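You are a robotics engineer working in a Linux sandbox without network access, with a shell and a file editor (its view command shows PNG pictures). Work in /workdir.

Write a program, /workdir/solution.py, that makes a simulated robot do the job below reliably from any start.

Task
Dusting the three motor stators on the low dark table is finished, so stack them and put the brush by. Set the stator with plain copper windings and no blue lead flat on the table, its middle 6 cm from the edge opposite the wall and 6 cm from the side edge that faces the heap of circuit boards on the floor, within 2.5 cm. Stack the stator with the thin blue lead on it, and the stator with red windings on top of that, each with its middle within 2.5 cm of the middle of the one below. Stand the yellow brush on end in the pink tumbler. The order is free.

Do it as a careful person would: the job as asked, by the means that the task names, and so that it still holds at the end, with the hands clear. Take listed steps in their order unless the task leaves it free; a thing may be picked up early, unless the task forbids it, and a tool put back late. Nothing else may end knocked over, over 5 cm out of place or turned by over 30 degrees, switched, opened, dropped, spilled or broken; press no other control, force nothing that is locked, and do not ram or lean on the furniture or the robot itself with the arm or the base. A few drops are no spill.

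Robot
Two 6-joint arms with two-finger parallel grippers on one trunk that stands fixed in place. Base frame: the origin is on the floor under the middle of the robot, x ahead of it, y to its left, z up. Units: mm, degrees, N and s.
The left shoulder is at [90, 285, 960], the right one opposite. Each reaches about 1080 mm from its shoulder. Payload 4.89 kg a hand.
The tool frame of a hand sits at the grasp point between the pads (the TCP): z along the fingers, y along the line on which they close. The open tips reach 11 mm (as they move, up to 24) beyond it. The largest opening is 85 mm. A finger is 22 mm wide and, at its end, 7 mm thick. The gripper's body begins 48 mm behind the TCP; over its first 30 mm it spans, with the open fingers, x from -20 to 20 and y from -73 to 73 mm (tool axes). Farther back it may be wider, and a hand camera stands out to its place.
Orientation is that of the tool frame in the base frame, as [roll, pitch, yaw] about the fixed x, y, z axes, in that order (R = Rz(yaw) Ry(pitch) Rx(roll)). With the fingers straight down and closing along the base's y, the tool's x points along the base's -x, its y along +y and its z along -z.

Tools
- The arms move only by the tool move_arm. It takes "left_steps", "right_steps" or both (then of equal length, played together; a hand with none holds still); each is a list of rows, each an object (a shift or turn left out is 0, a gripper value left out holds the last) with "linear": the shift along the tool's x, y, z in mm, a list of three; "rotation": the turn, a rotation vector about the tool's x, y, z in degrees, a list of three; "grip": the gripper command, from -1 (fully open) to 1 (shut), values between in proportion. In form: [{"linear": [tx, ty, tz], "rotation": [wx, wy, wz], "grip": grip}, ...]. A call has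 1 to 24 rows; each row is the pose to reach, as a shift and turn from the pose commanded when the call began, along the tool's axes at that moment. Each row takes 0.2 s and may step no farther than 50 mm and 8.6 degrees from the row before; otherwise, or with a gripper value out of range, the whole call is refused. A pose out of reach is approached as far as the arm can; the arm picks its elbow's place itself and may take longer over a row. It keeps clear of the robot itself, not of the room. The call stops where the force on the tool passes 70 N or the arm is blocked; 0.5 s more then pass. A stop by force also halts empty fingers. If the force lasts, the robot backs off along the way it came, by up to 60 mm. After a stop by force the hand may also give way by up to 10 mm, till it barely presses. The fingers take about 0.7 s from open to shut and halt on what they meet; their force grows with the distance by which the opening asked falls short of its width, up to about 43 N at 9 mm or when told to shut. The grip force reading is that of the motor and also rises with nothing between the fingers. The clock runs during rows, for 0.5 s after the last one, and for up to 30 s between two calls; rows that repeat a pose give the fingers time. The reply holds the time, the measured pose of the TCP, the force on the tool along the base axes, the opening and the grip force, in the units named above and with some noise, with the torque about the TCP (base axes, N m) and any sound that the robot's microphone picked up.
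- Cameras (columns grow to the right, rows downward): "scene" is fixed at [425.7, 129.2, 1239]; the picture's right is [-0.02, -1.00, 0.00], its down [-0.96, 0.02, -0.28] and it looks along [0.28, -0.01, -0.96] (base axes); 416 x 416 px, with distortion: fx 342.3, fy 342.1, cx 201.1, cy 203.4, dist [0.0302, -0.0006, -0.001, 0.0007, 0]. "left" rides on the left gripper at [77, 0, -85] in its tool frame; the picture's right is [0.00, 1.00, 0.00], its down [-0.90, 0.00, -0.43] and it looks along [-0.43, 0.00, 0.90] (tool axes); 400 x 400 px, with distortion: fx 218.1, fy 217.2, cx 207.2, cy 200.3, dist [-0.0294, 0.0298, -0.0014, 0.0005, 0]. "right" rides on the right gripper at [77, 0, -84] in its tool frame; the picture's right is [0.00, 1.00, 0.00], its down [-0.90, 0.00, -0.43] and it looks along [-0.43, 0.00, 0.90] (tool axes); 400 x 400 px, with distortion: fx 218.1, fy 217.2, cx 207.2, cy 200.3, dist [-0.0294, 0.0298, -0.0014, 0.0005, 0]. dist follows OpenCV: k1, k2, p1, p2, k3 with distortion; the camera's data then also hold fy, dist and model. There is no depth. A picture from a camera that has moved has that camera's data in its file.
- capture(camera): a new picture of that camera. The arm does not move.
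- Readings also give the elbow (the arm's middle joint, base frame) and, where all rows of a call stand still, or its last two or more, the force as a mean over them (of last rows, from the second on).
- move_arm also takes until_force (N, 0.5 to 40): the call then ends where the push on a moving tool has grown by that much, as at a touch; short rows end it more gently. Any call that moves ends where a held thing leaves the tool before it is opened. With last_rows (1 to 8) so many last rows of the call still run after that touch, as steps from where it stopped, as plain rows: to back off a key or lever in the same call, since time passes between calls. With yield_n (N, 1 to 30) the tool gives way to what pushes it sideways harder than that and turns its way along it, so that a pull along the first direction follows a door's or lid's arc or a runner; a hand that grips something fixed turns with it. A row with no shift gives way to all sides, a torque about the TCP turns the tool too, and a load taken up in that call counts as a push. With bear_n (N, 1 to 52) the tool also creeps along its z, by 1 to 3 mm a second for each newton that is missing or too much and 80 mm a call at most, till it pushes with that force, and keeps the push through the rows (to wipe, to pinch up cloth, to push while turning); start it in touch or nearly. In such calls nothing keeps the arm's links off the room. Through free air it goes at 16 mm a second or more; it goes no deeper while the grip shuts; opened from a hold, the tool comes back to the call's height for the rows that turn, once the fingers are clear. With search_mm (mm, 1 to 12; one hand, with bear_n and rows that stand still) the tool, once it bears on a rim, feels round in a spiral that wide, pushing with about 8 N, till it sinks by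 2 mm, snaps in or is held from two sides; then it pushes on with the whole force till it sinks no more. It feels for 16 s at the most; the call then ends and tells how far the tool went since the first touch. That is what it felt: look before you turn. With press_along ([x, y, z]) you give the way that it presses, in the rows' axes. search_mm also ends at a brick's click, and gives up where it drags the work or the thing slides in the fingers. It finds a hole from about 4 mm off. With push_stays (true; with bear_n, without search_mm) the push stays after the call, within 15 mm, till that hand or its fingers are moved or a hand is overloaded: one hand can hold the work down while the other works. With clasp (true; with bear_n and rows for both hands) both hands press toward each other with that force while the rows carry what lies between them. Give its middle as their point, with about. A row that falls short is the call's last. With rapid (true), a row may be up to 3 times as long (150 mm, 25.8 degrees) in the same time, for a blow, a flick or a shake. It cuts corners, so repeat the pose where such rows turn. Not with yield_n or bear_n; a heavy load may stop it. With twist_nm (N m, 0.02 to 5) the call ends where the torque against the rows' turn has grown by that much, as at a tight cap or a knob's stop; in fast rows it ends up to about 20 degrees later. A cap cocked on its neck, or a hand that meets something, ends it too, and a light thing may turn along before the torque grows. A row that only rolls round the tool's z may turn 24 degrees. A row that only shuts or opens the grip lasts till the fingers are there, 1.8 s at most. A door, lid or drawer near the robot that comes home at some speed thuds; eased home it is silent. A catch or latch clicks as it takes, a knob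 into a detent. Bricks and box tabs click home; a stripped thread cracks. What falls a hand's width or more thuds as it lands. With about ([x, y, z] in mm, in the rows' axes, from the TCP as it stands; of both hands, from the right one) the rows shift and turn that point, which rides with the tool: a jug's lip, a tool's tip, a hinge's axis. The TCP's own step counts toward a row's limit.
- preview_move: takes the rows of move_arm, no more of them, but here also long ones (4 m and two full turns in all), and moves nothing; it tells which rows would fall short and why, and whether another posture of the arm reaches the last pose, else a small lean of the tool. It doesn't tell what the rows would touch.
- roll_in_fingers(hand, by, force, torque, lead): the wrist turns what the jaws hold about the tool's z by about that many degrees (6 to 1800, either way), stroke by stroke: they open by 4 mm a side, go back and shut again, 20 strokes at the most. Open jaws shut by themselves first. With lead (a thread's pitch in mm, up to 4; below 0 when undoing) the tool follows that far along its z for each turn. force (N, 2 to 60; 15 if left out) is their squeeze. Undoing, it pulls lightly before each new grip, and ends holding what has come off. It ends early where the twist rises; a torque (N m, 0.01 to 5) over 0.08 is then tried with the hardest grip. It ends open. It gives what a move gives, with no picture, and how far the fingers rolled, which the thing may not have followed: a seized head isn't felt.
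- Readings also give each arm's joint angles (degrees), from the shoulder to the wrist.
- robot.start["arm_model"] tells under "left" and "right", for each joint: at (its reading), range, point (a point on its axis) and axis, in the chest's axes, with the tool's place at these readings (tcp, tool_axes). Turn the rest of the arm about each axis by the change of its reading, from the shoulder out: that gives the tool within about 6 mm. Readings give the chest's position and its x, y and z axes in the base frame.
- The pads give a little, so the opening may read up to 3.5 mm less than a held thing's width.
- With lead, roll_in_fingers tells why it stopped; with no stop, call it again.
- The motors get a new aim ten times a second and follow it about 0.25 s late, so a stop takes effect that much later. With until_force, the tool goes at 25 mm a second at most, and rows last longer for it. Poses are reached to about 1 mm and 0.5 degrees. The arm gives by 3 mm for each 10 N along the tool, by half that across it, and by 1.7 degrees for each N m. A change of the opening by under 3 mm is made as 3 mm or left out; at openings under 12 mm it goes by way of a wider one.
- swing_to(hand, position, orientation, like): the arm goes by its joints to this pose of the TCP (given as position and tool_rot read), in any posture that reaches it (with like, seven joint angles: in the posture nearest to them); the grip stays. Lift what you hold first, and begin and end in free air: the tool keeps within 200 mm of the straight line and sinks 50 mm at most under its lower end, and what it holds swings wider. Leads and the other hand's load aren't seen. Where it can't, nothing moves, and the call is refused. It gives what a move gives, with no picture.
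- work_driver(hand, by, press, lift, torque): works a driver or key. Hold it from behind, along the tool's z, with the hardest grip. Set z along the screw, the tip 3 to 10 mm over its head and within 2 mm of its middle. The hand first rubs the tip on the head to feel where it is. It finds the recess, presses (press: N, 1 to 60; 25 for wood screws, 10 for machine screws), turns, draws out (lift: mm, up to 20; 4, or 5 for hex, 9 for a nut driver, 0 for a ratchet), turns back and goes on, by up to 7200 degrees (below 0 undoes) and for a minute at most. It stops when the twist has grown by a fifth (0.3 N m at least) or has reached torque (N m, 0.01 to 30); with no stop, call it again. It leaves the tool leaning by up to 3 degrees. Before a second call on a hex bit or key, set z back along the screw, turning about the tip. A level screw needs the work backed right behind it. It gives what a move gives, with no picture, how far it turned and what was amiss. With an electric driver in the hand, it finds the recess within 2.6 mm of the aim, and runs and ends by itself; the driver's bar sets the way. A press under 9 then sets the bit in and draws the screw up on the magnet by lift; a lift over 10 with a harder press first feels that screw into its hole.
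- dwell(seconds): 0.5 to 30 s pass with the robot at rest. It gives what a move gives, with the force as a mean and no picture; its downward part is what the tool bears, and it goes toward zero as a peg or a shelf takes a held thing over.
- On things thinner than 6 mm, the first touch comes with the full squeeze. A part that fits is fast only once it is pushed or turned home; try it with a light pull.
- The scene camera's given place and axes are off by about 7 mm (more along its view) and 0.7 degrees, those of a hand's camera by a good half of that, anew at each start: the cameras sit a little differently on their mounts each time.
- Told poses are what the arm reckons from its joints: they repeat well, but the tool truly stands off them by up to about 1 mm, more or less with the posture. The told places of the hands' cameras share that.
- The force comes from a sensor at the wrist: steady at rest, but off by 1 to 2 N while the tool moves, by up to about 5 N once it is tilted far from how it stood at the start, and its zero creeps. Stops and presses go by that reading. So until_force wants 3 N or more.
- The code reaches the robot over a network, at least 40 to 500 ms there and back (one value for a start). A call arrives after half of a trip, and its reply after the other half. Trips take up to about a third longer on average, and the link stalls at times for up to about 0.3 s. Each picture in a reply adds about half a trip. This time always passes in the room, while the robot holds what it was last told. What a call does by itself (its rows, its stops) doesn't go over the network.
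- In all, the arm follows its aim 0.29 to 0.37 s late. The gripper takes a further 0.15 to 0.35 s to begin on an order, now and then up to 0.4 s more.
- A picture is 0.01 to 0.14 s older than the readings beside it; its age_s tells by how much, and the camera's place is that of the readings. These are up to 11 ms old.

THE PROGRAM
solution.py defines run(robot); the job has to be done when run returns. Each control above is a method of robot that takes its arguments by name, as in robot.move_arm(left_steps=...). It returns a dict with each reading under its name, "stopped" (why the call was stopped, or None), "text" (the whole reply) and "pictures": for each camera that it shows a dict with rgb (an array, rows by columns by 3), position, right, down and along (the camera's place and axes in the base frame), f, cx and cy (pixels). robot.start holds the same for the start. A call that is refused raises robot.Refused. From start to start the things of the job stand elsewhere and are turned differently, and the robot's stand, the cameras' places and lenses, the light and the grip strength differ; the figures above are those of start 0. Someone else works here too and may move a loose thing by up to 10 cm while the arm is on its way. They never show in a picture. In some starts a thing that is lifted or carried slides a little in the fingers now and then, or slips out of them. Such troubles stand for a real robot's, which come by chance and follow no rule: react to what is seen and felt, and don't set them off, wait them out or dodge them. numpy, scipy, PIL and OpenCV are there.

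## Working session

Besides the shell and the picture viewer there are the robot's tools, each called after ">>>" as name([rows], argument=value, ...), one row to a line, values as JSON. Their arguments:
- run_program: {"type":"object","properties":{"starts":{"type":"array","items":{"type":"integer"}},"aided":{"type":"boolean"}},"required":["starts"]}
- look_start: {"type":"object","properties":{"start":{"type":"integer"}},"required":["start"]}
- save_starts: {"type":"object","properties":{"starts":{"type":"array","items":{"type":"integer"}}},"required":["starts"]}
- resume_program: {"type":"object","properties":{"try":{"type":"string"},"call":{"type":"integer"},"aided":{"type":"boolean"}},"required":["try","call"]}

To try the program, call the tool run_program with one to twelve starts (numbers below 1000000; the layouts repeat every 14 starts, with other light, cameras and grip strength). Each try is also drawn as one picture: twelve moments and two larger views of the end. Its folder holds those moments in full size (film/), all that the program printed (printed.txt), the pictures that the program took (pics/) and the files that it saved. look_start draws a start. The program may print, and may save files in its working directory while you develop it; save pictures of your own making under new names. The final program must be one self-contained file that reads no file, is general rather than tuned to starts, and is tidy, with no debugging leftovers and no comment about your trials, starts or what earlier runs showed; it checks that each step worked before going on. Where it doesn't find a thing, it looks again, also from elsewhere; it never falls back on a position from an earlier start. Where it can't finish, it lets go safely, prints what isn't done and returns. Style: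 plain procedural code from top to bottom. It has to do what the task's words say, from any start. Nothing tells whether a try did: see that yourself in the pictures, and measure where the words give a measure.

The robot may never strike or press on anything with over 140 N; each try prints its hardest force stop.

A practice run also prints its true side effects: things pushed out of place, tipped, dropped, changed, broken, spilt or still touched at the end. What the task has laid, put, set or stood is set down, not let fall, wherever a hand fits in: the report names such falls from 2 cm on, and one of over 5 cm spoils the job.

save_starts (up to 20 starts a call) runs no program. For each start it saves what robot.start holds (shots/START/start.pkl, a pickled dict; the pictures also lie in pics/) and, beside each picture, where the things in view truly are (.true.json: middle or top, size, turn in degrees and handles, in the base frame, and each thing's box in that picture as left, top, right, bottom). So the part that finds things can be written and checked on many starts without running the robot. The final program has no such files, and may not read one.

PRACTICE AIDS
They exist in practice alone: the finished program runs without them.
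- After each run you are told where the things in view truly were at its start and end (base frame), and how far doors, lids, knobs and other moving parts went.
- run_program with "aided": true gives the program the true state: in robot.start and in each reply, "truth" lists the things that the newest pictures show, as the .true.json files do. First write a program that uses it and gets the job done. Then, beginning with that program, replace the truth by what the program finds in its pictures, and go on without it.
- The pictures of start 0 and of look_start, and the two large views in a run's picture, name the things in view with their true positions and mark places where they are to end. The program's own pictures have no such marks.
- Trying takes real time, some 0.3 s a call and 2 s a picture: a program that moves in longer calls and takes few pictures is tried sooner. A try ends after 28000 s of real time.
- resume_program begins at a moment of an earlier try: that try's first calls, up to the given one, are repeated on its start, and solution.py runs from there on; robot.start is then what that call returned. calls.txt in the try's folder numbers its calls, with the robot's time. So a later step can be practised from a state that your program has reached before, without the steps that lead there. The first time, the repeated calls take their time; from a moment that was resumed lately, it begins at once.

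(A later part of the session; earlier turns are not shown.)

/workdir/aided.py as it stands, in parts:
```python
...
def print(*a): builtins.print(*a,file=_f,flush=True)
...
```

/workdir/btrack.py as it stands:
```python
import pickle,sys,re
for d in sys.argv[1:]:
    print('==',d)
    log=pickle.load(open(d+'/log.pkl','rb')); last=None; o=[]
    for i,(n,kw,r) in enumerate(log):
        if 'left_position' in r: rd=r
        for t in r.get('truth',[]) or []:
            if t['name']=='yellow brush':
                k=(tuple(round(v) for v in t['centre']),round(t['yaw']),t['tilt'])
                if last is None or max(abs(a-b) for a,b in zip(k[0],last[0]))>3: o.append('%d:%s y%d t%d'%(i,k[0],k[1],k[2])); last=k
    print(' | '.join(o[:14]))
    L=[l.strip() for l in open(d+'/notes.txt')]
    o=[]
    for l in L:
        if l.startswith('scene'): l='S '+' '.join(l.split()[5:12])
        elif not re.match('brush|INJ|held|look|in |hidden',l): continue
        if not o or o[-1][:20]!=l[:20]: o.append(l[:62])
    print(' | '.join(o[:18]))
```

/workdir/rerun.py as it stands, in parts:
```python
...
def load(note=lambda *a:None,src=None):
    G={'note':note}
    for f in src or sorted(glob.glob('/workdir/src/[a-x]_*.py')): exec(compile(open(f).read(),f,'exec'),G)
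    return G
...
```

```bash
cd /workdir && cat > chip.py <<'E'
import pickle,sys
log=pickle.load(open(sys.argv[1]+'/log.pkl','rb'))
names=set()
for i,(n,kw,r) in enumerate(log):
    for t in r.get('truth',[]) or []: names.add(t['name'])
print(names)
for i,(n,kw,r) in enumerate(log):
    if not int(sys.argv[2])<=i<=int(sys.argv[3]): continue
    s='%d %s '%(i,n)
    for h in ('left','right'):
        if h+'_steps' in kw and h+'_position' in r: s+='%s %s %s gap %.0f F %s %s'%(h,r[h+'_position'],r[h+'_tool_rot'],r[h+'_finger_gap'],r[h+'_contact_force'],r.get('stopped'))
    for t in r.get('truth',[]) or []:
        if 'chip' in t['name'] or 'brush' in t['name']: s+=' [%s %s y%d t%d]'%(t['name'],[round(v) for v in t['centre']],t['yaw'],t['tilt'])
    print(s)
E
python3 chip.py runs/018_start0 74 125; cat runs/018_start0/notes.txt | cut -c1-160 | head -40
```

```text
{'adapter cord', 'small screw', 'plastic lever', 'pump cover', 'small dark blue capacitor', 'dead phone', 'drive frame', 'pale blue box capacitor', 'stator with a blue lead', 'low table', 'red soldering iron', 'brown screwdriver', 'yellow screwdriver', 'white plastic scrap', 'black plastic scrap', 'copper stator', 'remote control', 'white capacitor', 'beige plastic scrap', 'yellow plastic scrap', 'ceramic resistor', 'small red screwdriver', 'small black capacitor', 'red stator', 'pink tumbler', 'yellow brush'}
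74 move_arm right [688.3, 199.4, 620.4] [-179.9, -3.2, 167.5] gap 85 F [1.3, -0.6, -1.1] None [yellow brush [544, 183, 305] y12 t1]
75 capture  [yellow brush [544, 183, 305] y12 t1]
76 move_arm right [716.6, 215.9, 617.4] [177.3, -6.4, 87.6] gap 85 F [0.9, -0.9, -1.3] None [yellow brush [544, 183, 305] y12 t1]
77 capture  [yellow brush [544, 183, 305] y12 t1]
78 move_arm right [539.9, -449.6, 680.6] [-180.0, 0.3, -180.0] gap 85 F [0.4, -0.1, -0.3] None [yellow brush [544, 183, 305] y12 t1]
79 preview_move  [yellow brush [544, 183, 305] y12 t1]
80 move_arm left [493.5, 173.1, 519.6] [-179.6, -35.3, 11.5] gap 40 F [-0.3, 1.3, 0.5] None [yellow brush [544, 183, 305] y12 t1]
81 move_arm left [492.6, 172.5, 355.3] [179.9, -35.0, 12.0] gap 40 F [-0.7, 1.3, 0.7] None [yellow brush [544, 183, 305] y12 t1]
82 capture  [yellow brush [544, 183, 305] y12 t1]
83 move_arm left [493.5, 172.3, 311.1] [179.8, -35.0, 12.0] gap 40 F [-0.9, 1.1, 0.2] None [yellow brush [544, 183, 305] y12 t1]
84 move_arm left [493.5, 172.3, 311.1] [179.8, -35.0, 12.0] gap 16 F [-0.8, 1.2, 0.2] None [yellow brush [545, 183, 305] y11 t1]
85 move_arm left [493.3, 172.2, 321.9] [179.8, -34.9, 12.0] gap 16 F [-0.7, 0.8, 0.3] None [yellow brush [544, 183, 316] y11 t0]
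86 move_arm left [543.1, 165.6, 387.4] [-179.7, -35.1, 11.7] gap 16 F [-1.1, 1.2, 0.0] None [yellow brush [594, 176, 381] y11 t1]
87 move_arm left [596.2, 159.8, 422.7] [180.0, -34.9, 11.5] gap 16 F [-0.9, 1.4, 0.6] None [yellow brush [647, 170, 417] y11 t0]
88 move_arm left [710.5, 142.7, 554.6] [179.7, 46.9, 163.3] gap 16 F [-1.4, 1.9, 0.4] None [yellow brush [709, 144, 503] y160 t81]
89 move_arm left [710.4, 143.9, 554.5] [-179.6, 47.0, 164.3] gap 16 F [-1.0, 1.5, 0.5] None [yellow brush [709, 144, 502] y163 t81]
90 move_arm left [596.4, 158.7, 423.2] [-179.8, -35.1, 11.7] gap 16 F [-0.8, 1.1, 0.6] None [yellow brush [647, 169, 417] y12 t1]
91 move_arm left [542.7, 166.6, 386.9] [179.6, -35.0, 12.2] gap 16 F [-0.7, 0.9, 0.5] None [yellow brush [594, 177, 381] y12 t1]
92 move_arm left [494.0, 172.5, 322.9] [-179.7, -35.0, 11.3] gap 16 F [-0.5, 1.2, 0.5] None [yellow brush [540, 182, 316] y11 t1]
93 move_arm left [494.1, 172.4, 311.6] [-179.8, -35.3, 11.4] gap 16 F [0.1, 1.3, 2.9] None [yellow brush [541, 182, 305] y11 t1]
94 move_arm left [494.1, 172.4, 310.7] [-179.7, -34.8, 11.3] gap 40 F [-0.9, 1.4, 0.9] None [yellow brush [540, 182, 305] y11 t1]
95 move_arm left [493.1, 172.6, 381.0] [-179.7, -34.8, 11.3] gap 40 F [-0.7, 1.4, 0.5] None [yellow brush [540, 182, 305] y11 t1]
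96 move_arm left [493.0, 172.3, 519.6] [-179.7, -34.8, 11.3] gap 40 F [-0.5, 0.9, 0.1] None [yellow brush [540, 182, 305] y11 t1]
97 move_arm left [758.9, 222.2, 622.5] [179.8, -3.3, 46.3] gap 85 F [-0.2, 0.2, 0.3] None [yellow brush [540, 182, 305] y11 t1]
98 capture  [yellow brush [540, 182, 305] y11 t1]
99 move_arm left [705.4, 224.4, 620.2] [180.0, -3.2, 126.1] gap 85 F [0.2, 0.0, 0.2] None [yellow brush [540, 182, 305] y11 t1]
100 capture  [yellow brush [540, 182, 305] y11 t1]
101 move_arm left [753.6, 297.2, 529.5] [-167.3, -6.2, 168.8] gap 85 F [-0.4, -0.2, -0.1] None [yellow brush [540, 182, 305] y11 t1]
102 capture  [yellow brush [540, 182, 305] y11 t1]
103 move_arm left [721.5, 80.7, 528.9] [167.2, -5.7, 173.4] gap 85 F [0.2, 0.0, 0.2] None [yellow brush [540, 182, 305] y11 t1]
104 capture  [yellow brush [540, 182, 305] y11 t1]
105 move_arm left [695.2, 165.2, 620.7] [-180.0, -3.1, -144.3] gap 85 F [-0.2, 0.1, -0.1] None [yellow brush [540, 182, 305] y11 t1]
106 capture  [yellow brush [540, 182, 305] y11 t1]
107 move_arm left [749.1, 151.8, 620.5] [179.7, -3.4, -63.9] gap 85 F [-0.5, 0.2, 0.2] None [yellow brush [540, 182, 305] y11 t1]
108 capture  [yellow brush [540, 182, 305] y11 t1]
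109 preview_move  [yellow brush [540, 182, 305] y11 t1]
110 move_arm left [589.9, 162.3, 559.1] [159.9, 8.5, 120.7] gap 40 F [-0.5, 0.8, 0.4] None [yellow brush [540, 182, 305] y11 t1]
111 move_arm left [487.8, 171.5, 519.6] [179.9, -34.9, 11.3] gap 40 F [-0.7, 1.1, 0.7] None [yellow brush [540, 182, 305] y11 t1]
112 move_arm left [488.0, 170.4, 356.2] [179.9, -34.9, 11.4] gap 40 F [-1.0, 0.8, 0.8] None [yellow brush [540, 182, 305] y11 t1]
113 capture  [yellow brush [540, 182, 305] y11 t1]
114 move_arm left [488.3, 170.4, 310.6] [179.8, -35.3, 11.4] gap 40 F [-0.9, 1.1, 1.2] None [yellow brush [540, 182, 305] y11 t1]
115 move_arm left [488.4, 170.3, 310.6] [179.8, -35.3, 11.4] gap 16 F [-0.9, 1.3, 1.0] None [yellow brush [541, 181, 305] y12 t1]
116 move_arm left [487.5, 171.4, 322.8] [180.0, -34.8, 11.3] gap 16 F [-1.1, 1.1, 0.3] None [yellow brush [540, 182, 317] y12 t0]
117 move_arm left [537.4, 164.3, 387.0] [180.0, -34.7, 11.3] gap 16 F [-1.1, 1.1, 0.3] None [yellow brush [576, 172, 349] y11 t34]
118 move_arm left [592.3, 159.0, 423.1] [179.9, -35.2, 11.4] gap 16 F [-1.2, 1.2, 0.0] None [yellow brush [631, 167, 385] y11 t33]
119 move_arm left [708.5, 141.8, 554.7] [-180.0, 47.0, 163.6] gap 16 F [-1.6, 1.6, 0.5] None [yellow brush [740, 133, 510] y-16 t115]
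120 move_arm left [735.1, -4.1, 554.2] [179.9, 47.0, 163.5] gap 16 F [-1.0, 2.0, 0.3] None [yellow brush [766, -13, 510] y-16 t115]
121 capture  [yellow brush [766, -13, 510] y-16 t115]
122 move_arm left [847.5, 31.8, 552.6] [179.7, 8.7, 163.5] gap 16 F [-0.5, 0.3, 0.0] None [yellow brush [846, 33, 498] y163 t77]
123 move_arm left [847.7, 30.7, 447.5] [-179.9, 9.2, 163.5] gap 16 F [-0.6, 0.6, 0.1] None [yellow brush [846, 31, 392] y164 t78]
124 move_arm left [847.9, 30.8, 438.6] [180.0, 9.2, 163.5] gap 16 F [0.0, 0.3, 0.9] stopped in row 8 (left hand): the force on the tool changed by as much as was asked; the commanded pose now lies on the row's line, as far along as the tool got [yellow brush [847, 31, 384] y164 t78]
125 capture  [yellow brush [847, 31, 384] y164 t78]
mode A
FORCED fit_table 1
FORCED heap_side 1
FORCED find_lying_brush 1
scene [838.0 34.0 398.0] 0.77 0.01 [0.0 0.0 0.0 0.0 0.0] 0.00 None ((red [725.4 271.2 333.7] 28.5 0.80 0.19 0.00) (copper [637.6 122.8 343.4] 30.6 0.78 0.04 0.0
scene [840.0 34.0 398.0] 0.77 0.00 [544.3 183.1 306.2 11.8 -0.2] 0.82 flat ((red [726.6 271.7 333.4] 28.7 0.80 0.20 0.00) (copper [638.6 124.3 344.2] 30.4 0.77 
brush plan left 19.8 [32.0 7.0 55.0] -16.3 8
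brush hover [1.3 -0.1 0.1] 0.86
FORCED insert_brush 1
scene [838.0 34.0 398.0] 0.77 0.01 [538.9 181.0 305.4 11.3 -0.0] 0.83 flat ((red [725.2 271.4 333.5] 28.4 0.80 0.20 0.00) (copper [637.3 122.6 342.6] 30.6 0.78 
brush plan left 19.8 [32.0 7.0 55.0] -16.4 8
brush hover [2.2 0.7 -0.1] 0.86
held [36.1 6.6 16.8] 2.32
look [-2.0 0.0 0.0] 0.61 -16.4 8 -3.38
in [847.5 31.2 433.2] [847.9 30.8 438.6] 425.9 stopped in row 8 (left hand): the force on the tool changed 
hidden 0.71 0.72
held [34.6 6.7 18.4] 0.08
look [0.0 0.0 0.0] 0.51 -16.4 8 -2.26
in [847.5 31.2 434.8] [848.0 30.6 435.8] 426.1 stopped in row 10 (left hand): the force on the tool changed
hidden 0.77 0.52
held [37.2 6.3 17.5] 0.26
look [2.0 0.0 0.0] 0.55 -16.4 8 -2.75
in [847.3 31.3 431.8] [847.5 30.6 435.6] 426.0 stopped in row 9 (left hand): the force on the tool changed 
hidden 0.76 0.63
held [37.4 6.3 17.6] 0.01
look [0.0 0.0 0.0] 0.52 -16.4 8 -2.40
in [847.2 31.3 431.6] [848.2 31.6 435.6] 426.0 stopped in row 9 (left hand): the force on the tool changed 
hidden 0.87 0.62
held [38.2 6.2 17.6] 0.07
look [2.0 0.0 0.0] 0.52 -16.4 8 -2.45
in [847.2 31.3 430.7] [847.5 31.1 435.8] 426.0 stopped in row 8 (left hand): the force on the tool changed 
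hidden 0.82 0.59
held [37.8 6.2 18.2] 0.02
look [0.0 0.0 0.0] 0.52 -16.4 8 -2.41
in [847.1 31.3 431.1] [848.0 30.6 435.8] 426.1 stopped in row 9 (left hand): the force on the tool changed 
hidden 0.80 0.61
scene [840.0 34.0 398.0] 0.78 0.01 [528.7 177.6 312.7 10.4 9.5] 0.73 on edge ((red [725.3 271.4 332.8] 28.6 0.80 0.19 0.00) (copper [637.3 122.7 342.4] 30.6 0.7
brush plan left 35.3 [32.0 7.0 65.0] -16.3 14
brush hover [3.6 1.1 0.3] 0.88
held [37.5 9.4 29.6] 225.2
```

```bash
cd /workdir && cat > chip2.py <<'E'
import pickle,sys,numpy as np
from PIL import Image, ImageDraw
log=pickle.load(open(sys.argv[1]+'/log.pkl','rb'))
last=None
for i,(n,kw,r) in enumerate(log):
    for t in r.get('truth',[]) or []:
        if 'yellow plastic' in t['name']:
            k=[round(v) for v in t['centre']]
            if k!=last: print(i,t['name'],k,t.get('size'),t['tilt']); last=k
ims=[]
for i,(n,kw,r) in enumerate(log):
    if n=='capture' and i in map(int,sys.argv[2:]):
        for c,p in r['pictures'].items():
            im=Image.fromarray(p['rgb']).resize((600,600),Image.LANCZOS); ImageDraw.Draw(im).text((5,5),str(i),fill=(255,0,0)); ims.append(im)
W=Image.new('RGB',(1800,600*((len(ims)+2)//3)))
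for k,im in enumerate(ims): W.paste(im,(600*(k%3),600*(k//3)))
W.save('v/chip.png')
E
python3 chip2.py runs/018_start0 82 113 98 100 106 108
```

```text
33 yellow plastic scrap [635, 191, 301] [12.0, 5.0, 3.0] 0
```

View /workdir/v/chip.png

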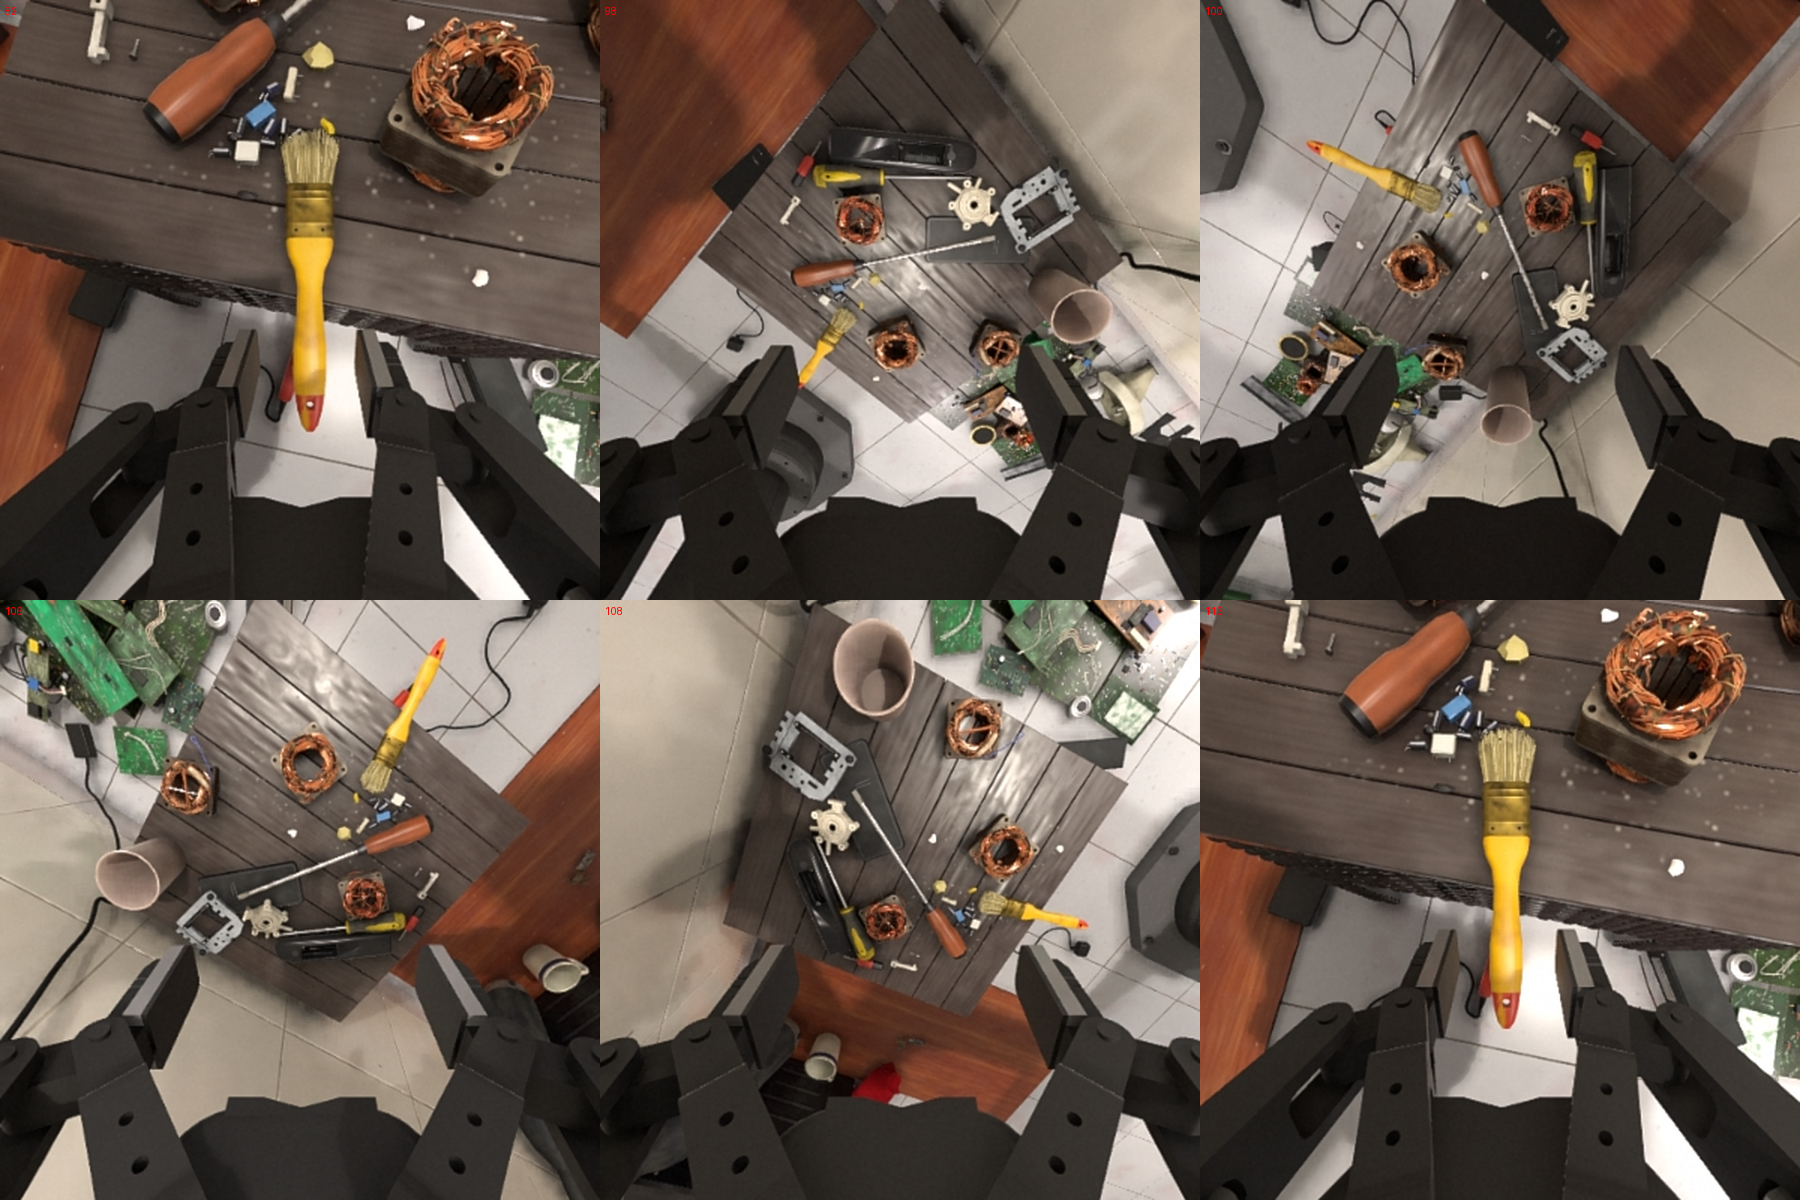

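```bash
cd /workdir && python3 - <<'E'
import pickle
log=pickle.load(open('runs/018_start0/log.pkl','rb'))
print([i for i,(n,kw,r) in enumerate(log) if n=='capture' and i>113][:30])
for i,(n,kw,r) in enumerate(log):
    if n=='capture' and i>100:
        print(i,[[round(v) for v in t['centre']] for t in r.get('truth',[]) if 'yellow plastic' in t['name']],end='; ')
E
python3 chip2.py runs/018_start0 121 163 165 167 169 171 173 175
```

```text
[121, 125, 128, 132, 135, 139, 142, 146, 149, 153, 156, 160, 172, 174, 176, 178, 180, 182, 187, 195, 197, 199, 201, 203, 205, 219, 221, 223, 225, 227]
102 []; 104 [[635, 191, 301]]; 106 []; 108 []; 113 [[635, 191, 301]]; 121 []; 125 []; 128 []; 132 []; 135 []; 139 []; 142 []; 146 []; 149 []; 153 []; 156 []; 160 []; 172 []; 174 []; 176 []; 178 []; 180 []; 182 []; 187 []; 195 []; 197 []; 199 []; 201 []; 203 []; 205 []; 219 []; 221 []; 223 []; 225 []; 227 []; 229 []; 234 []; 242 []; 244 []; 250 []; 253 []; 255 []; 257 []; 259 []; 269 []; 271 []; 273 []; 275 []; 277 []; 279 []; 284 []; 292 []; 294 []; 296 []; 298 []; 300 []; 302 []; 312 []; 314 []; 316 []; 318 []; 320 []; 322 []; 327 []; 335 []; 337 []; 339 []; 341 []; 343 []; 345 []; 355 []; 357 []; 359 []; 361 []; 363 []; 365 []; 368 []; 372 []; 377 []; 380 []; 382 []; 384 []; 392 []; 394 []; 396 []; 398 []; 400 []; 402 []; 405 []; 409 []; 414 []; 417 []; 419 []; 421 []; 423 []; 425 []; 427 []; 431 []; 435 []; 440 []; 443 []; 445 []; 448 []; 457 []; 459 []; 461 []; 463 []; 465 []; 467 []; 471 []; 475 []; 480 []; 483 []; 485 []; 488 []; 495 []; 497 []; 499 []; 501 []; 503 []; 505 []; 509 []; 513 []; 518 []; 521 []; 523 []; 526 []; 533 []; 535 []; 537 []; 539 []; 541 []; 543 []; 546 []; 548 []; 550 []; 552 []; 554 []; 556 []; 559 []; 561 []; 563 []; 565 []; 567 []; 569 []; 572 []; 574 [];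 576 []; 578 []; 580 []; 582 []; 585 []; 587 []; 589 []; 591 []; 593 []; 595 []; 33 yellow plastic scrap [635, 191, 301] [12.0, 5.0, 3.0] 0
```

View /workdir/v/chip.png

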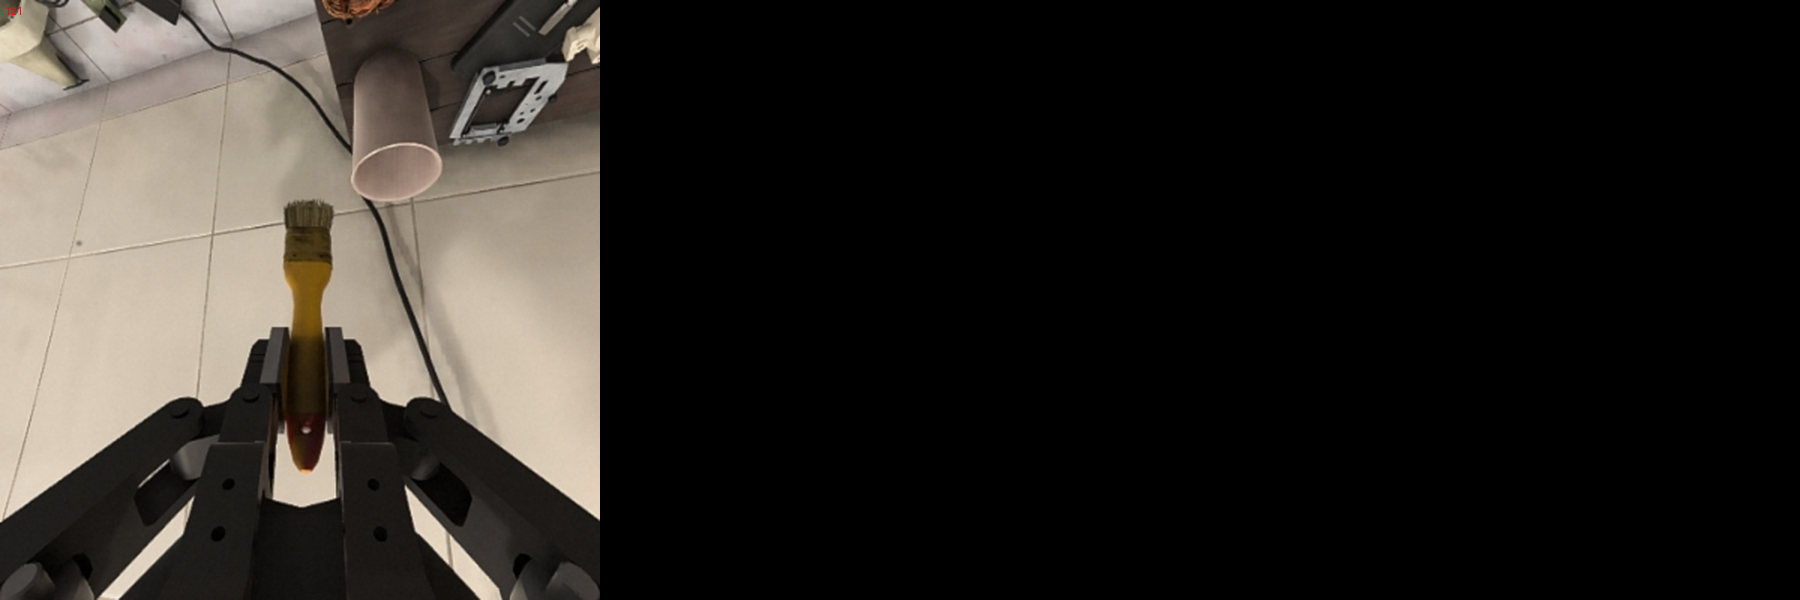

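```bash
cd /workdir && cat slips.py; ls runs | tr '\n' ' '; for d in runs/*; do if [ -f $d/notes.txt ]; then h=$(grep -m1 '^held' $d/notes.txt | cut -c1-40); n=$(grep -c '^brush plan' $d/notes.txt); echo "$d plans=$n $h $(grep -c INJ $d/notes.txt)"; fi; done
```

```text
import pickle,glob,re,sys
for d in sorted(glob.glob(sys.argv[1])):
    try:
        log=pickle.load(open(d+'/log.pkl','rb'))
        if log[0][0]!='start': continue
    except Exception: continue
    prev=None
    for i,(n,kw,r) in enumerate(log):
        if n=='move_arm':
            if r.get('stopped') and 'left the tool' in r['stopped']:
                h=list(kw)[0].split('_')[0]
                print(d,i,r['stopped'][:18],len(kw[h+'_steps']),prev[h+'_position'],prev[h+'_finger_gap'],'->',r[h+'_position'],r[h+'_finger_gap'])
            prev=r
002_start0 003_start0 004_start0 005_start0 006_start1 006_start2 006_start3 006_start4 006_start5 006_start6 007_start10 007_start11 007_start12 007_start14 007_start15 007_start16 007_start17 007_start18 007_start19 007_start20 007_start8 007_start9 009_start0 009_start1 009_start12 009_start13 009_start2 009_start3 009_start4 009_start5 009_start6 009_start7 009_start8 009_start9 010_start2 011_start0 011_start1 011_start13 011_start3 011_start7 011_start8 012_start10 012_start11 012_start12 012_start3 012_start4 012_start5 012_start6 012_start7 012_start9 013_start100 013_start101 013_start102 013_start103 013_start104 013_start105 013_start106 013_start107 013_start108 013_start109 013_start110 013_start9 014_start0 014_start1 014_start2 014_start3 014_start5 014_start6 014_start9 015_start0 015_start1 015_start3 015_start5 015_start9 016_start111 016_start112 016_start113 016_start114 016_start115 016_start116 016_start117 016_start118 016_start119 016_start120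 016_start121 016_start125 017_start0 017_start1 017_start111 017_start2 017_start3 018_start0 018_start1 018_start111 018_start2 018_start3 019_start0 019_start111 019_start117 019_start2 020_start0 runs/010_start2 plans=1  0
runs/011_start0 plans=1  0
runs/011_start1 plans=1  0
runs/011_start13 plans=1  0
runs/011_start3 plans=1  0
runs/011_start7 plans=1  0
runs/011_start8 plans=1  0
runs/012_start10 plans=1  0
runs/012_start11 plans=1  0
runs/012_start12 plans=1  0
runs/012_start3 plans=1  0
runs/012_start4 plans=1  0
runs/012_start5 plans=1  0
runs/012_start6 plans=1  0
runs/012_start7 plans=1  0
runs/012_start9 plans=2  0
runs/013_start100 plans=1 held [32.4 6.5 49.8] 0.51 0
runs/013_start101 plans=1 held [34.0 6.4 52.3] 0.28 0
runs/013_start102 plans=1 held [29.8 6.9 51.2] 0.39 0
runs/013_start103 plans=1 held [32.8 6.6 55.4] 0.12 0
runs/013_start104 plans=1 held [31.5 6.9 44.3] 0.20 0
runs/013_start105 plans=1 held [31.7 6.7 54.6] 0.19 0
runs/013_start106 plans=1 held [30.5 6.8 55.7] 0.24 0
runs/013_start107 plans=1 held [30.0 6.7 60.7] 0.35 0
runs/013_start108 plans=1 held [31.6 6.6 49.5] 0.47 0
runs/013_start109 plans=1 held [30.5 6.9 50.6] 0.31 0
runs/013_start110 plans=1 held [34.6 6.6 51.8] 0.15 0
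runs/013_start9 plans=1 held [31.6 6.4 58.7] 0.43 0
runs/014_start0 plans=1  1
runs/014_start1 plans=1  1
runs/014_start2 plans=2 held [31.8 27.8 55.3] 0.15 1
runs/014_start3 plans=1  1
runs/014_start5 plans=1 held [30.1 6.8 55.1] 0.35 1
runs/014_start6 plans=1 held [32.7 6.6 44.2] 0.40 1
runs/014_start9 plans=2 held [31.4 7.2 64.6] 0.01 1
runs/015_start0 plans=2 held [30.6 27.9 54.5] 0.25 1
runs/015_start1 plans=3 held [31.3 27.8 54.5] 0.29 1
runs/015_start3 plans=2 held [32.7 27.9 55.8] 0.02 1
runs/015_start5 plans=2 held [30.6 28.0 56.1] 0.14 1
runs/015_start9 plans=3 held [33.3 27.6 53.5] 0.26 1
runs/016_start111 plans=1 held [36.7 6.4 12.3] 2.24 0
runs/016_start112 plans=1 held [29.6 6.8 55.8] 0.47 0
runs/016_start113 plans=1 held [31.0 6.8 60.2] 0.14 0
runs/016_start114 plans=1 held [31.3 6.8 49.1] 0.24 0
runs/016_start115 plans=1 held [31.4 7.1 32.7] 0.66 0
runs/016_start116 plans=1 held [30.6 6.8 49.7] 0.35 0
runs/016_start117 plans=1 held [31.1 6.7 54.6] 0.26 0
runs/016_start118 plans=1 held [29.6 7.0 45.5] 0.46 0
runs/016_start119 plans=1 held [29.7 6.9 55.2] 0.32 0
runs/016_start120 plans=1 held [29.4 6.9 54.9] 0.37 0
runs/016_start121 plans=1 held [31.6 6.7 59.1] 0.10 0
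runs/016_start125 plans=1 held [30.6 6.9 49.4] 0.24 0
runs/018_start0 plans=6 held [36.1 6.6 16.8] 2.32 0
runs/018_start1 plans=1 held [30.7 6.7 50.4] 0.52 0
runs/018_start111 plans=1 held [30.7 6.7 50.3] 0.54 0
runs/018_start2 plans=1 held [29.6 6.9 51.4] 0.49 0
runs/018_start3 plans=0  0
runs/019_start0 plans=2 held [33.0 6.5 54.3] 0.26 0
runs/019_start111 plans=2 held [31.7 6.8 49.3] 0.14 0
runs/019_start117 plans=2 held [31.2 6.9 54.5] 0.06 0
runs/019_start2 plans=2 held [29.1 7.1 50.2] 0.27 0
```

```bash
cd /workdir && python3 slips.py 'runs/01*'; python3 btrack.py runs/012_start9 runs/017_start111 2>&1 | cut -c1-900; python3 chip.py runs/012_start9 0 400 | grep -n 'gap 1[0-9] \|gap [0-9] ' | head -30 | cut -c1-230
```

```text
runs/011_start0 113 stopped in row 4 ( 4 [726.4, 22.1, 331.9] 55.9 -> [725.7, 22.6, 376.9] 42.4
runs/012_start12 74 stopped in row 4 ( 4 [590.2, 75.3, 332.0] 61.9 -> [590.3, 75.2, 376.7] 48.1
runs/013_start107 74 stopped in row 4 ( 4 [537.9, 18.0, 334.0] 62.2 -> [537.0, 18.4, 375.1] 48.1
runs/014_start1 163 stopped in row 8 ( 8 [724.9, 220.8, 377.2] 55.9 -> [643.2, 69.1, 377.5] 42.6
runs/014_start1 195 stopped in row 3 ( 3 [660.0, 93.2, 332.1] 55.9 -> [660.6, 93.9, 376.7] 42.6
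runs/015_start1 62 stopped in row 4 ( 4 [524.8, 111.5, 339.6] 15.2 -> [573.8, 107.4, 386.8] 0.0
== runs/012_start9
0:(494, 183, 305) y12 t1 | 34:(494, 183, 381) y10 t0 | 35:(603, 169, 416) y10 t0 | 36:(670, 145, 503) y155 t82 | 38:(825, 29, 497) y153 t81 | 40:(833, 23, 495) y-11 t93 | 42:(795, 129, 514) y-18 t95 | 44:(721, 12, 515) y-22 t95 | 46:(835, 29, 495) y-14 t95 | 48:(764, 124, 515) y21 t90 | 50:(724, -10, 515) y16 t91 | 52:(823, 25, 495) y-56 t90 | 54:(855, 102, 509) y62 t88 | 56:(735, 99, 516) y100 t87
S 0.00 [495.3 184.1 304.8 11.6 0.3] 0.81 | brush plan left 24.1 [32.0 7.0 60.0] -17.2 8 | brush hover [3.2 -0.6 -0.1] 0.86 | S 0.00 [494.2 185.0 305.0 10.9 0.9] 0.80 | brush plan left 24.1 [32.0 7.0 60.0] -17.2 8 | brush hover [1.8 -0.9 -0.2] 0.86 | in [835.1 29.0 430.1] [836.3 29.3 436.7] 423.5 stopped in row  | S 1.00 [876.7 13.5 382.1 -21.6 6.0] 0.38 | S 1.00 [880.7 12.5 389.7 -20.9 15.4] 0.43 | S 1.00 [852.5 23.6 422.1 -21.3 69.3] 0.58 | S 1.00 [878.1 13.0 376.5 -20.9 0.5] 0.38
== runs/017_start111
Traceback (most recent call last):
  File "/workdir/btrack.py", line 4, in <module>
    log=pickle.load(open(d+'/log.pkl','rb')); last=None; o=[]
                    ~~~~^^^^^^^^^^^^^^^^^^^
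FileNotFoundError: [Errno 2] No such file or directory: 'runs/017_start111/log.pkl'
35:33 move_arm left [445.0, 174.7, 311.1] [-179.8, -30.1, 11.5] gap 16 F [-1.1, 1.2, -0.4] None [yellow brush [494, 184, 305] y10 t0]
36:34 move_arm left [444.5, 173.4, 387.3] [-179.8, -30.1, 11.5] gap 16 F [-1.0, 1.0, -1.2] None [yellow brush [494, 183, 381] y10 t0]
37:35 move_arm left [553.0, 160.3, 423.0] [180.0, -29.8, 11.5] gap 16 F [-1.8, 1.0, -1.2] None [yellow brush [603, 169, 416] y10 t0]
38:36 move_arm left [670.9, 143.4, 554.3] [-179.6, 52.2, 163.1] gap 16 F [-2.0, 1.8, -2.5] None [yellow brush [670, 145, 503] y155 t82]
40:38 move_arm left [826.9, 27.7, 549.2] [179.7, 51.7, 162.6] gap 16 F [-2.3, 1.7, -2.0] None [yellow brush [825, 29, 497] y153 t81]
42:40 move_arm left [826.1, 26.9, 546.8] [-179.4, 63.0, 148.5] gap 16 F [-1.6, 2.1, -2.5] None [yellow brush [833, 23, 495] y-11 t93]
44:42 move_arm left [785.2, 133.8, 564.8] [179.5, 65.9, 147.5] gap 16 F [-1.5, 1.8, -2.9] None [yellow brush [795, 129, 514] y-18 t95]
46:44 move_arm left [711.3, 16.5, 565.5] [179.6, 65.9, 147.5] gap 16 F [-1.0, 2.4, -2.9] None [yellow brush [721, 12, 515] y-22 t95]
48:46 move_arm left [824.5, 31.9, 545.7] [-179.5, 65.8, 163.2] gap 16 F [-2.9, 2.0, -2.0] None [yellow brush [835, 29, 495] y-14 t95]
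50:48 move_arm left [758.0, 125.3, 566.0] [-179.7, 60.8, 163.4] gap 16 F [-1.9, 1.9, -2.2] None [yellow brush [764, 124, 515] y21 t90]
52:50 move_arm left [717.6, -8.4, 566.5] [179.8, 61.1, 163.0] gap 16 F [-2.1, 2.6, -2.2] None [yellow brush [724, -10, 515] y16 t91]
54:52 move_arm left [821.8, 31.6, 545.9] [-179.9, 61.0, 103.0] gap 16 F [0.1, 1.0, -2.9] None [yellow brush [823, 25, 495] y-56 t90]
56:54 move_arm left [851.9, 106.0, 560.3] [176.9, 58.3, 101.5] gap 16 F [-0.3, 0.2, -5.0] stopped in row 5 (left hand): the force on the tool passed its limit at 70 N (the readings are from after the stop); the commanded pose is n
58:56 move_arm left [734.2, 102.3, 567.2] [-179.9, 57.6, 103.1] gap 16 F [0.6, 0.7, -3.0] None [yellow brush [735, 99, 516] y100 t87]
60:58 move_arm left [824.3, 28.8, 547.7] [180.0, 57.4, 103.0] gap 16 F [0.4, 1.5, -3.0] None [yellow brush [825, 25, 496] y100 t87]
62:60 move_arm left [849.1, 82.1, 558.7] [-179.8, 54.8, 103.4] gap 16 F [0.1, 0.8, -4.0] stopped in row 4 (left hand): the force on the tool passed its limit at 70 N (the readings are from after the stop); the commanded pose is no
64:62 move_arm left [736.5, 99.5, 569.7] [179.6, 51.6, 102.3] gap 16 F [0.8, 0.2, -3.0] None [yellow brush [736, 101, 518] y100 t81]
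66:64 move_arm left [671.2, 142.4, 554.2] [-179.7, 52.1, 163.4] gap 16 F [-1.8, 1.7, -2.2] None [yellow brush [670, 143, 502] y163 t82]
67:65 move_arm left [552.3, 160.5, 422.4] [-179.9, -29.9, 11.4] gap 16 F [-1.7, 1.2, -0.8] None [yellow brush [602, 171, 416] y11 t0]
68:66 move_arm left [444.2, 173.3, 387.6] [-179.9, -29.9, 11.5] gap 16 F [-1.4, 1.1, -1.5] None [yellow brush [494, 183, 381] y11 t0]
69:67 move_arm left [444.0, 173.4, 350.6] [-179.9, -29.8, 11.5] gap 16 F [-1.6, 1.5, -0.4] None [yellow brush [493, 184, 344] y11 t0]
70:68 move_arm left [444.6, 173.3, 315.0] [-179.9, -29.9, 11.5] gap 16 F [-2.1, 1.4, -1.1] None [yellow brush [494, 184, 308] y11 t0]
71:69 move_arm left [444.2, 173.1, 311.0] [-179.9, -30.0, 11.4] gap 16 F [-1.6, 1.2, 1.2] None [yellow brush [493, 183, 305] y11 t1]
93:91 move_arm left [443.3, 175.1, 311.1] [179.8, -30.0, 11.0] gap 16 F [-0.9, 1.3, -0.8] None [yellow brush [494, 184, 305] y10 t0]
94:92 move_arm left [444.0, 175.6, 387.0] [179.8, -30.0, 11.0] gap 16 F [-1.4, 1.3, -1.5] None [yellow brush [494, 185, 381] y10 t0]
95:93 move_arm left [551.1, 159.8, 422.9] [180.0, -30.2, 10.9] gap 16 F [-1.4, 1.8, -1.2] None [yellow brush [601, 169, 417] y10 t1]
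96:94 move_arm left [671.7, 142.5, 553.7] [179.6, 51.9, 162.4] gap 16 F [-2.3, 1.6, -2.2] None [yellow brush [670, 144, 501] y158 t81]
98:96 move_arm left [827.5, 28.3, 550.3] [179.7, 51.8, 162.9] gap 16 F [-2.3, 2.5, -2.1] None [yellow brush [826, 29, 498] y159 t81]
100:98 move_arm left [761.7, 120.9, 570.5] [-179.9, 51.5, 162.8] gap 16 F [-1.6, 1.6, -2.8] None [yellow brush [760, 122, 518] y160 t81]
102:100 move_arm left [719.2, -12.6, 571.1] [-179.7, 52.2, 162.9] gap 16 F [-1.7, 2.5, -2.1] None [yellow brush [718, -12, 519] y161 t82]
```

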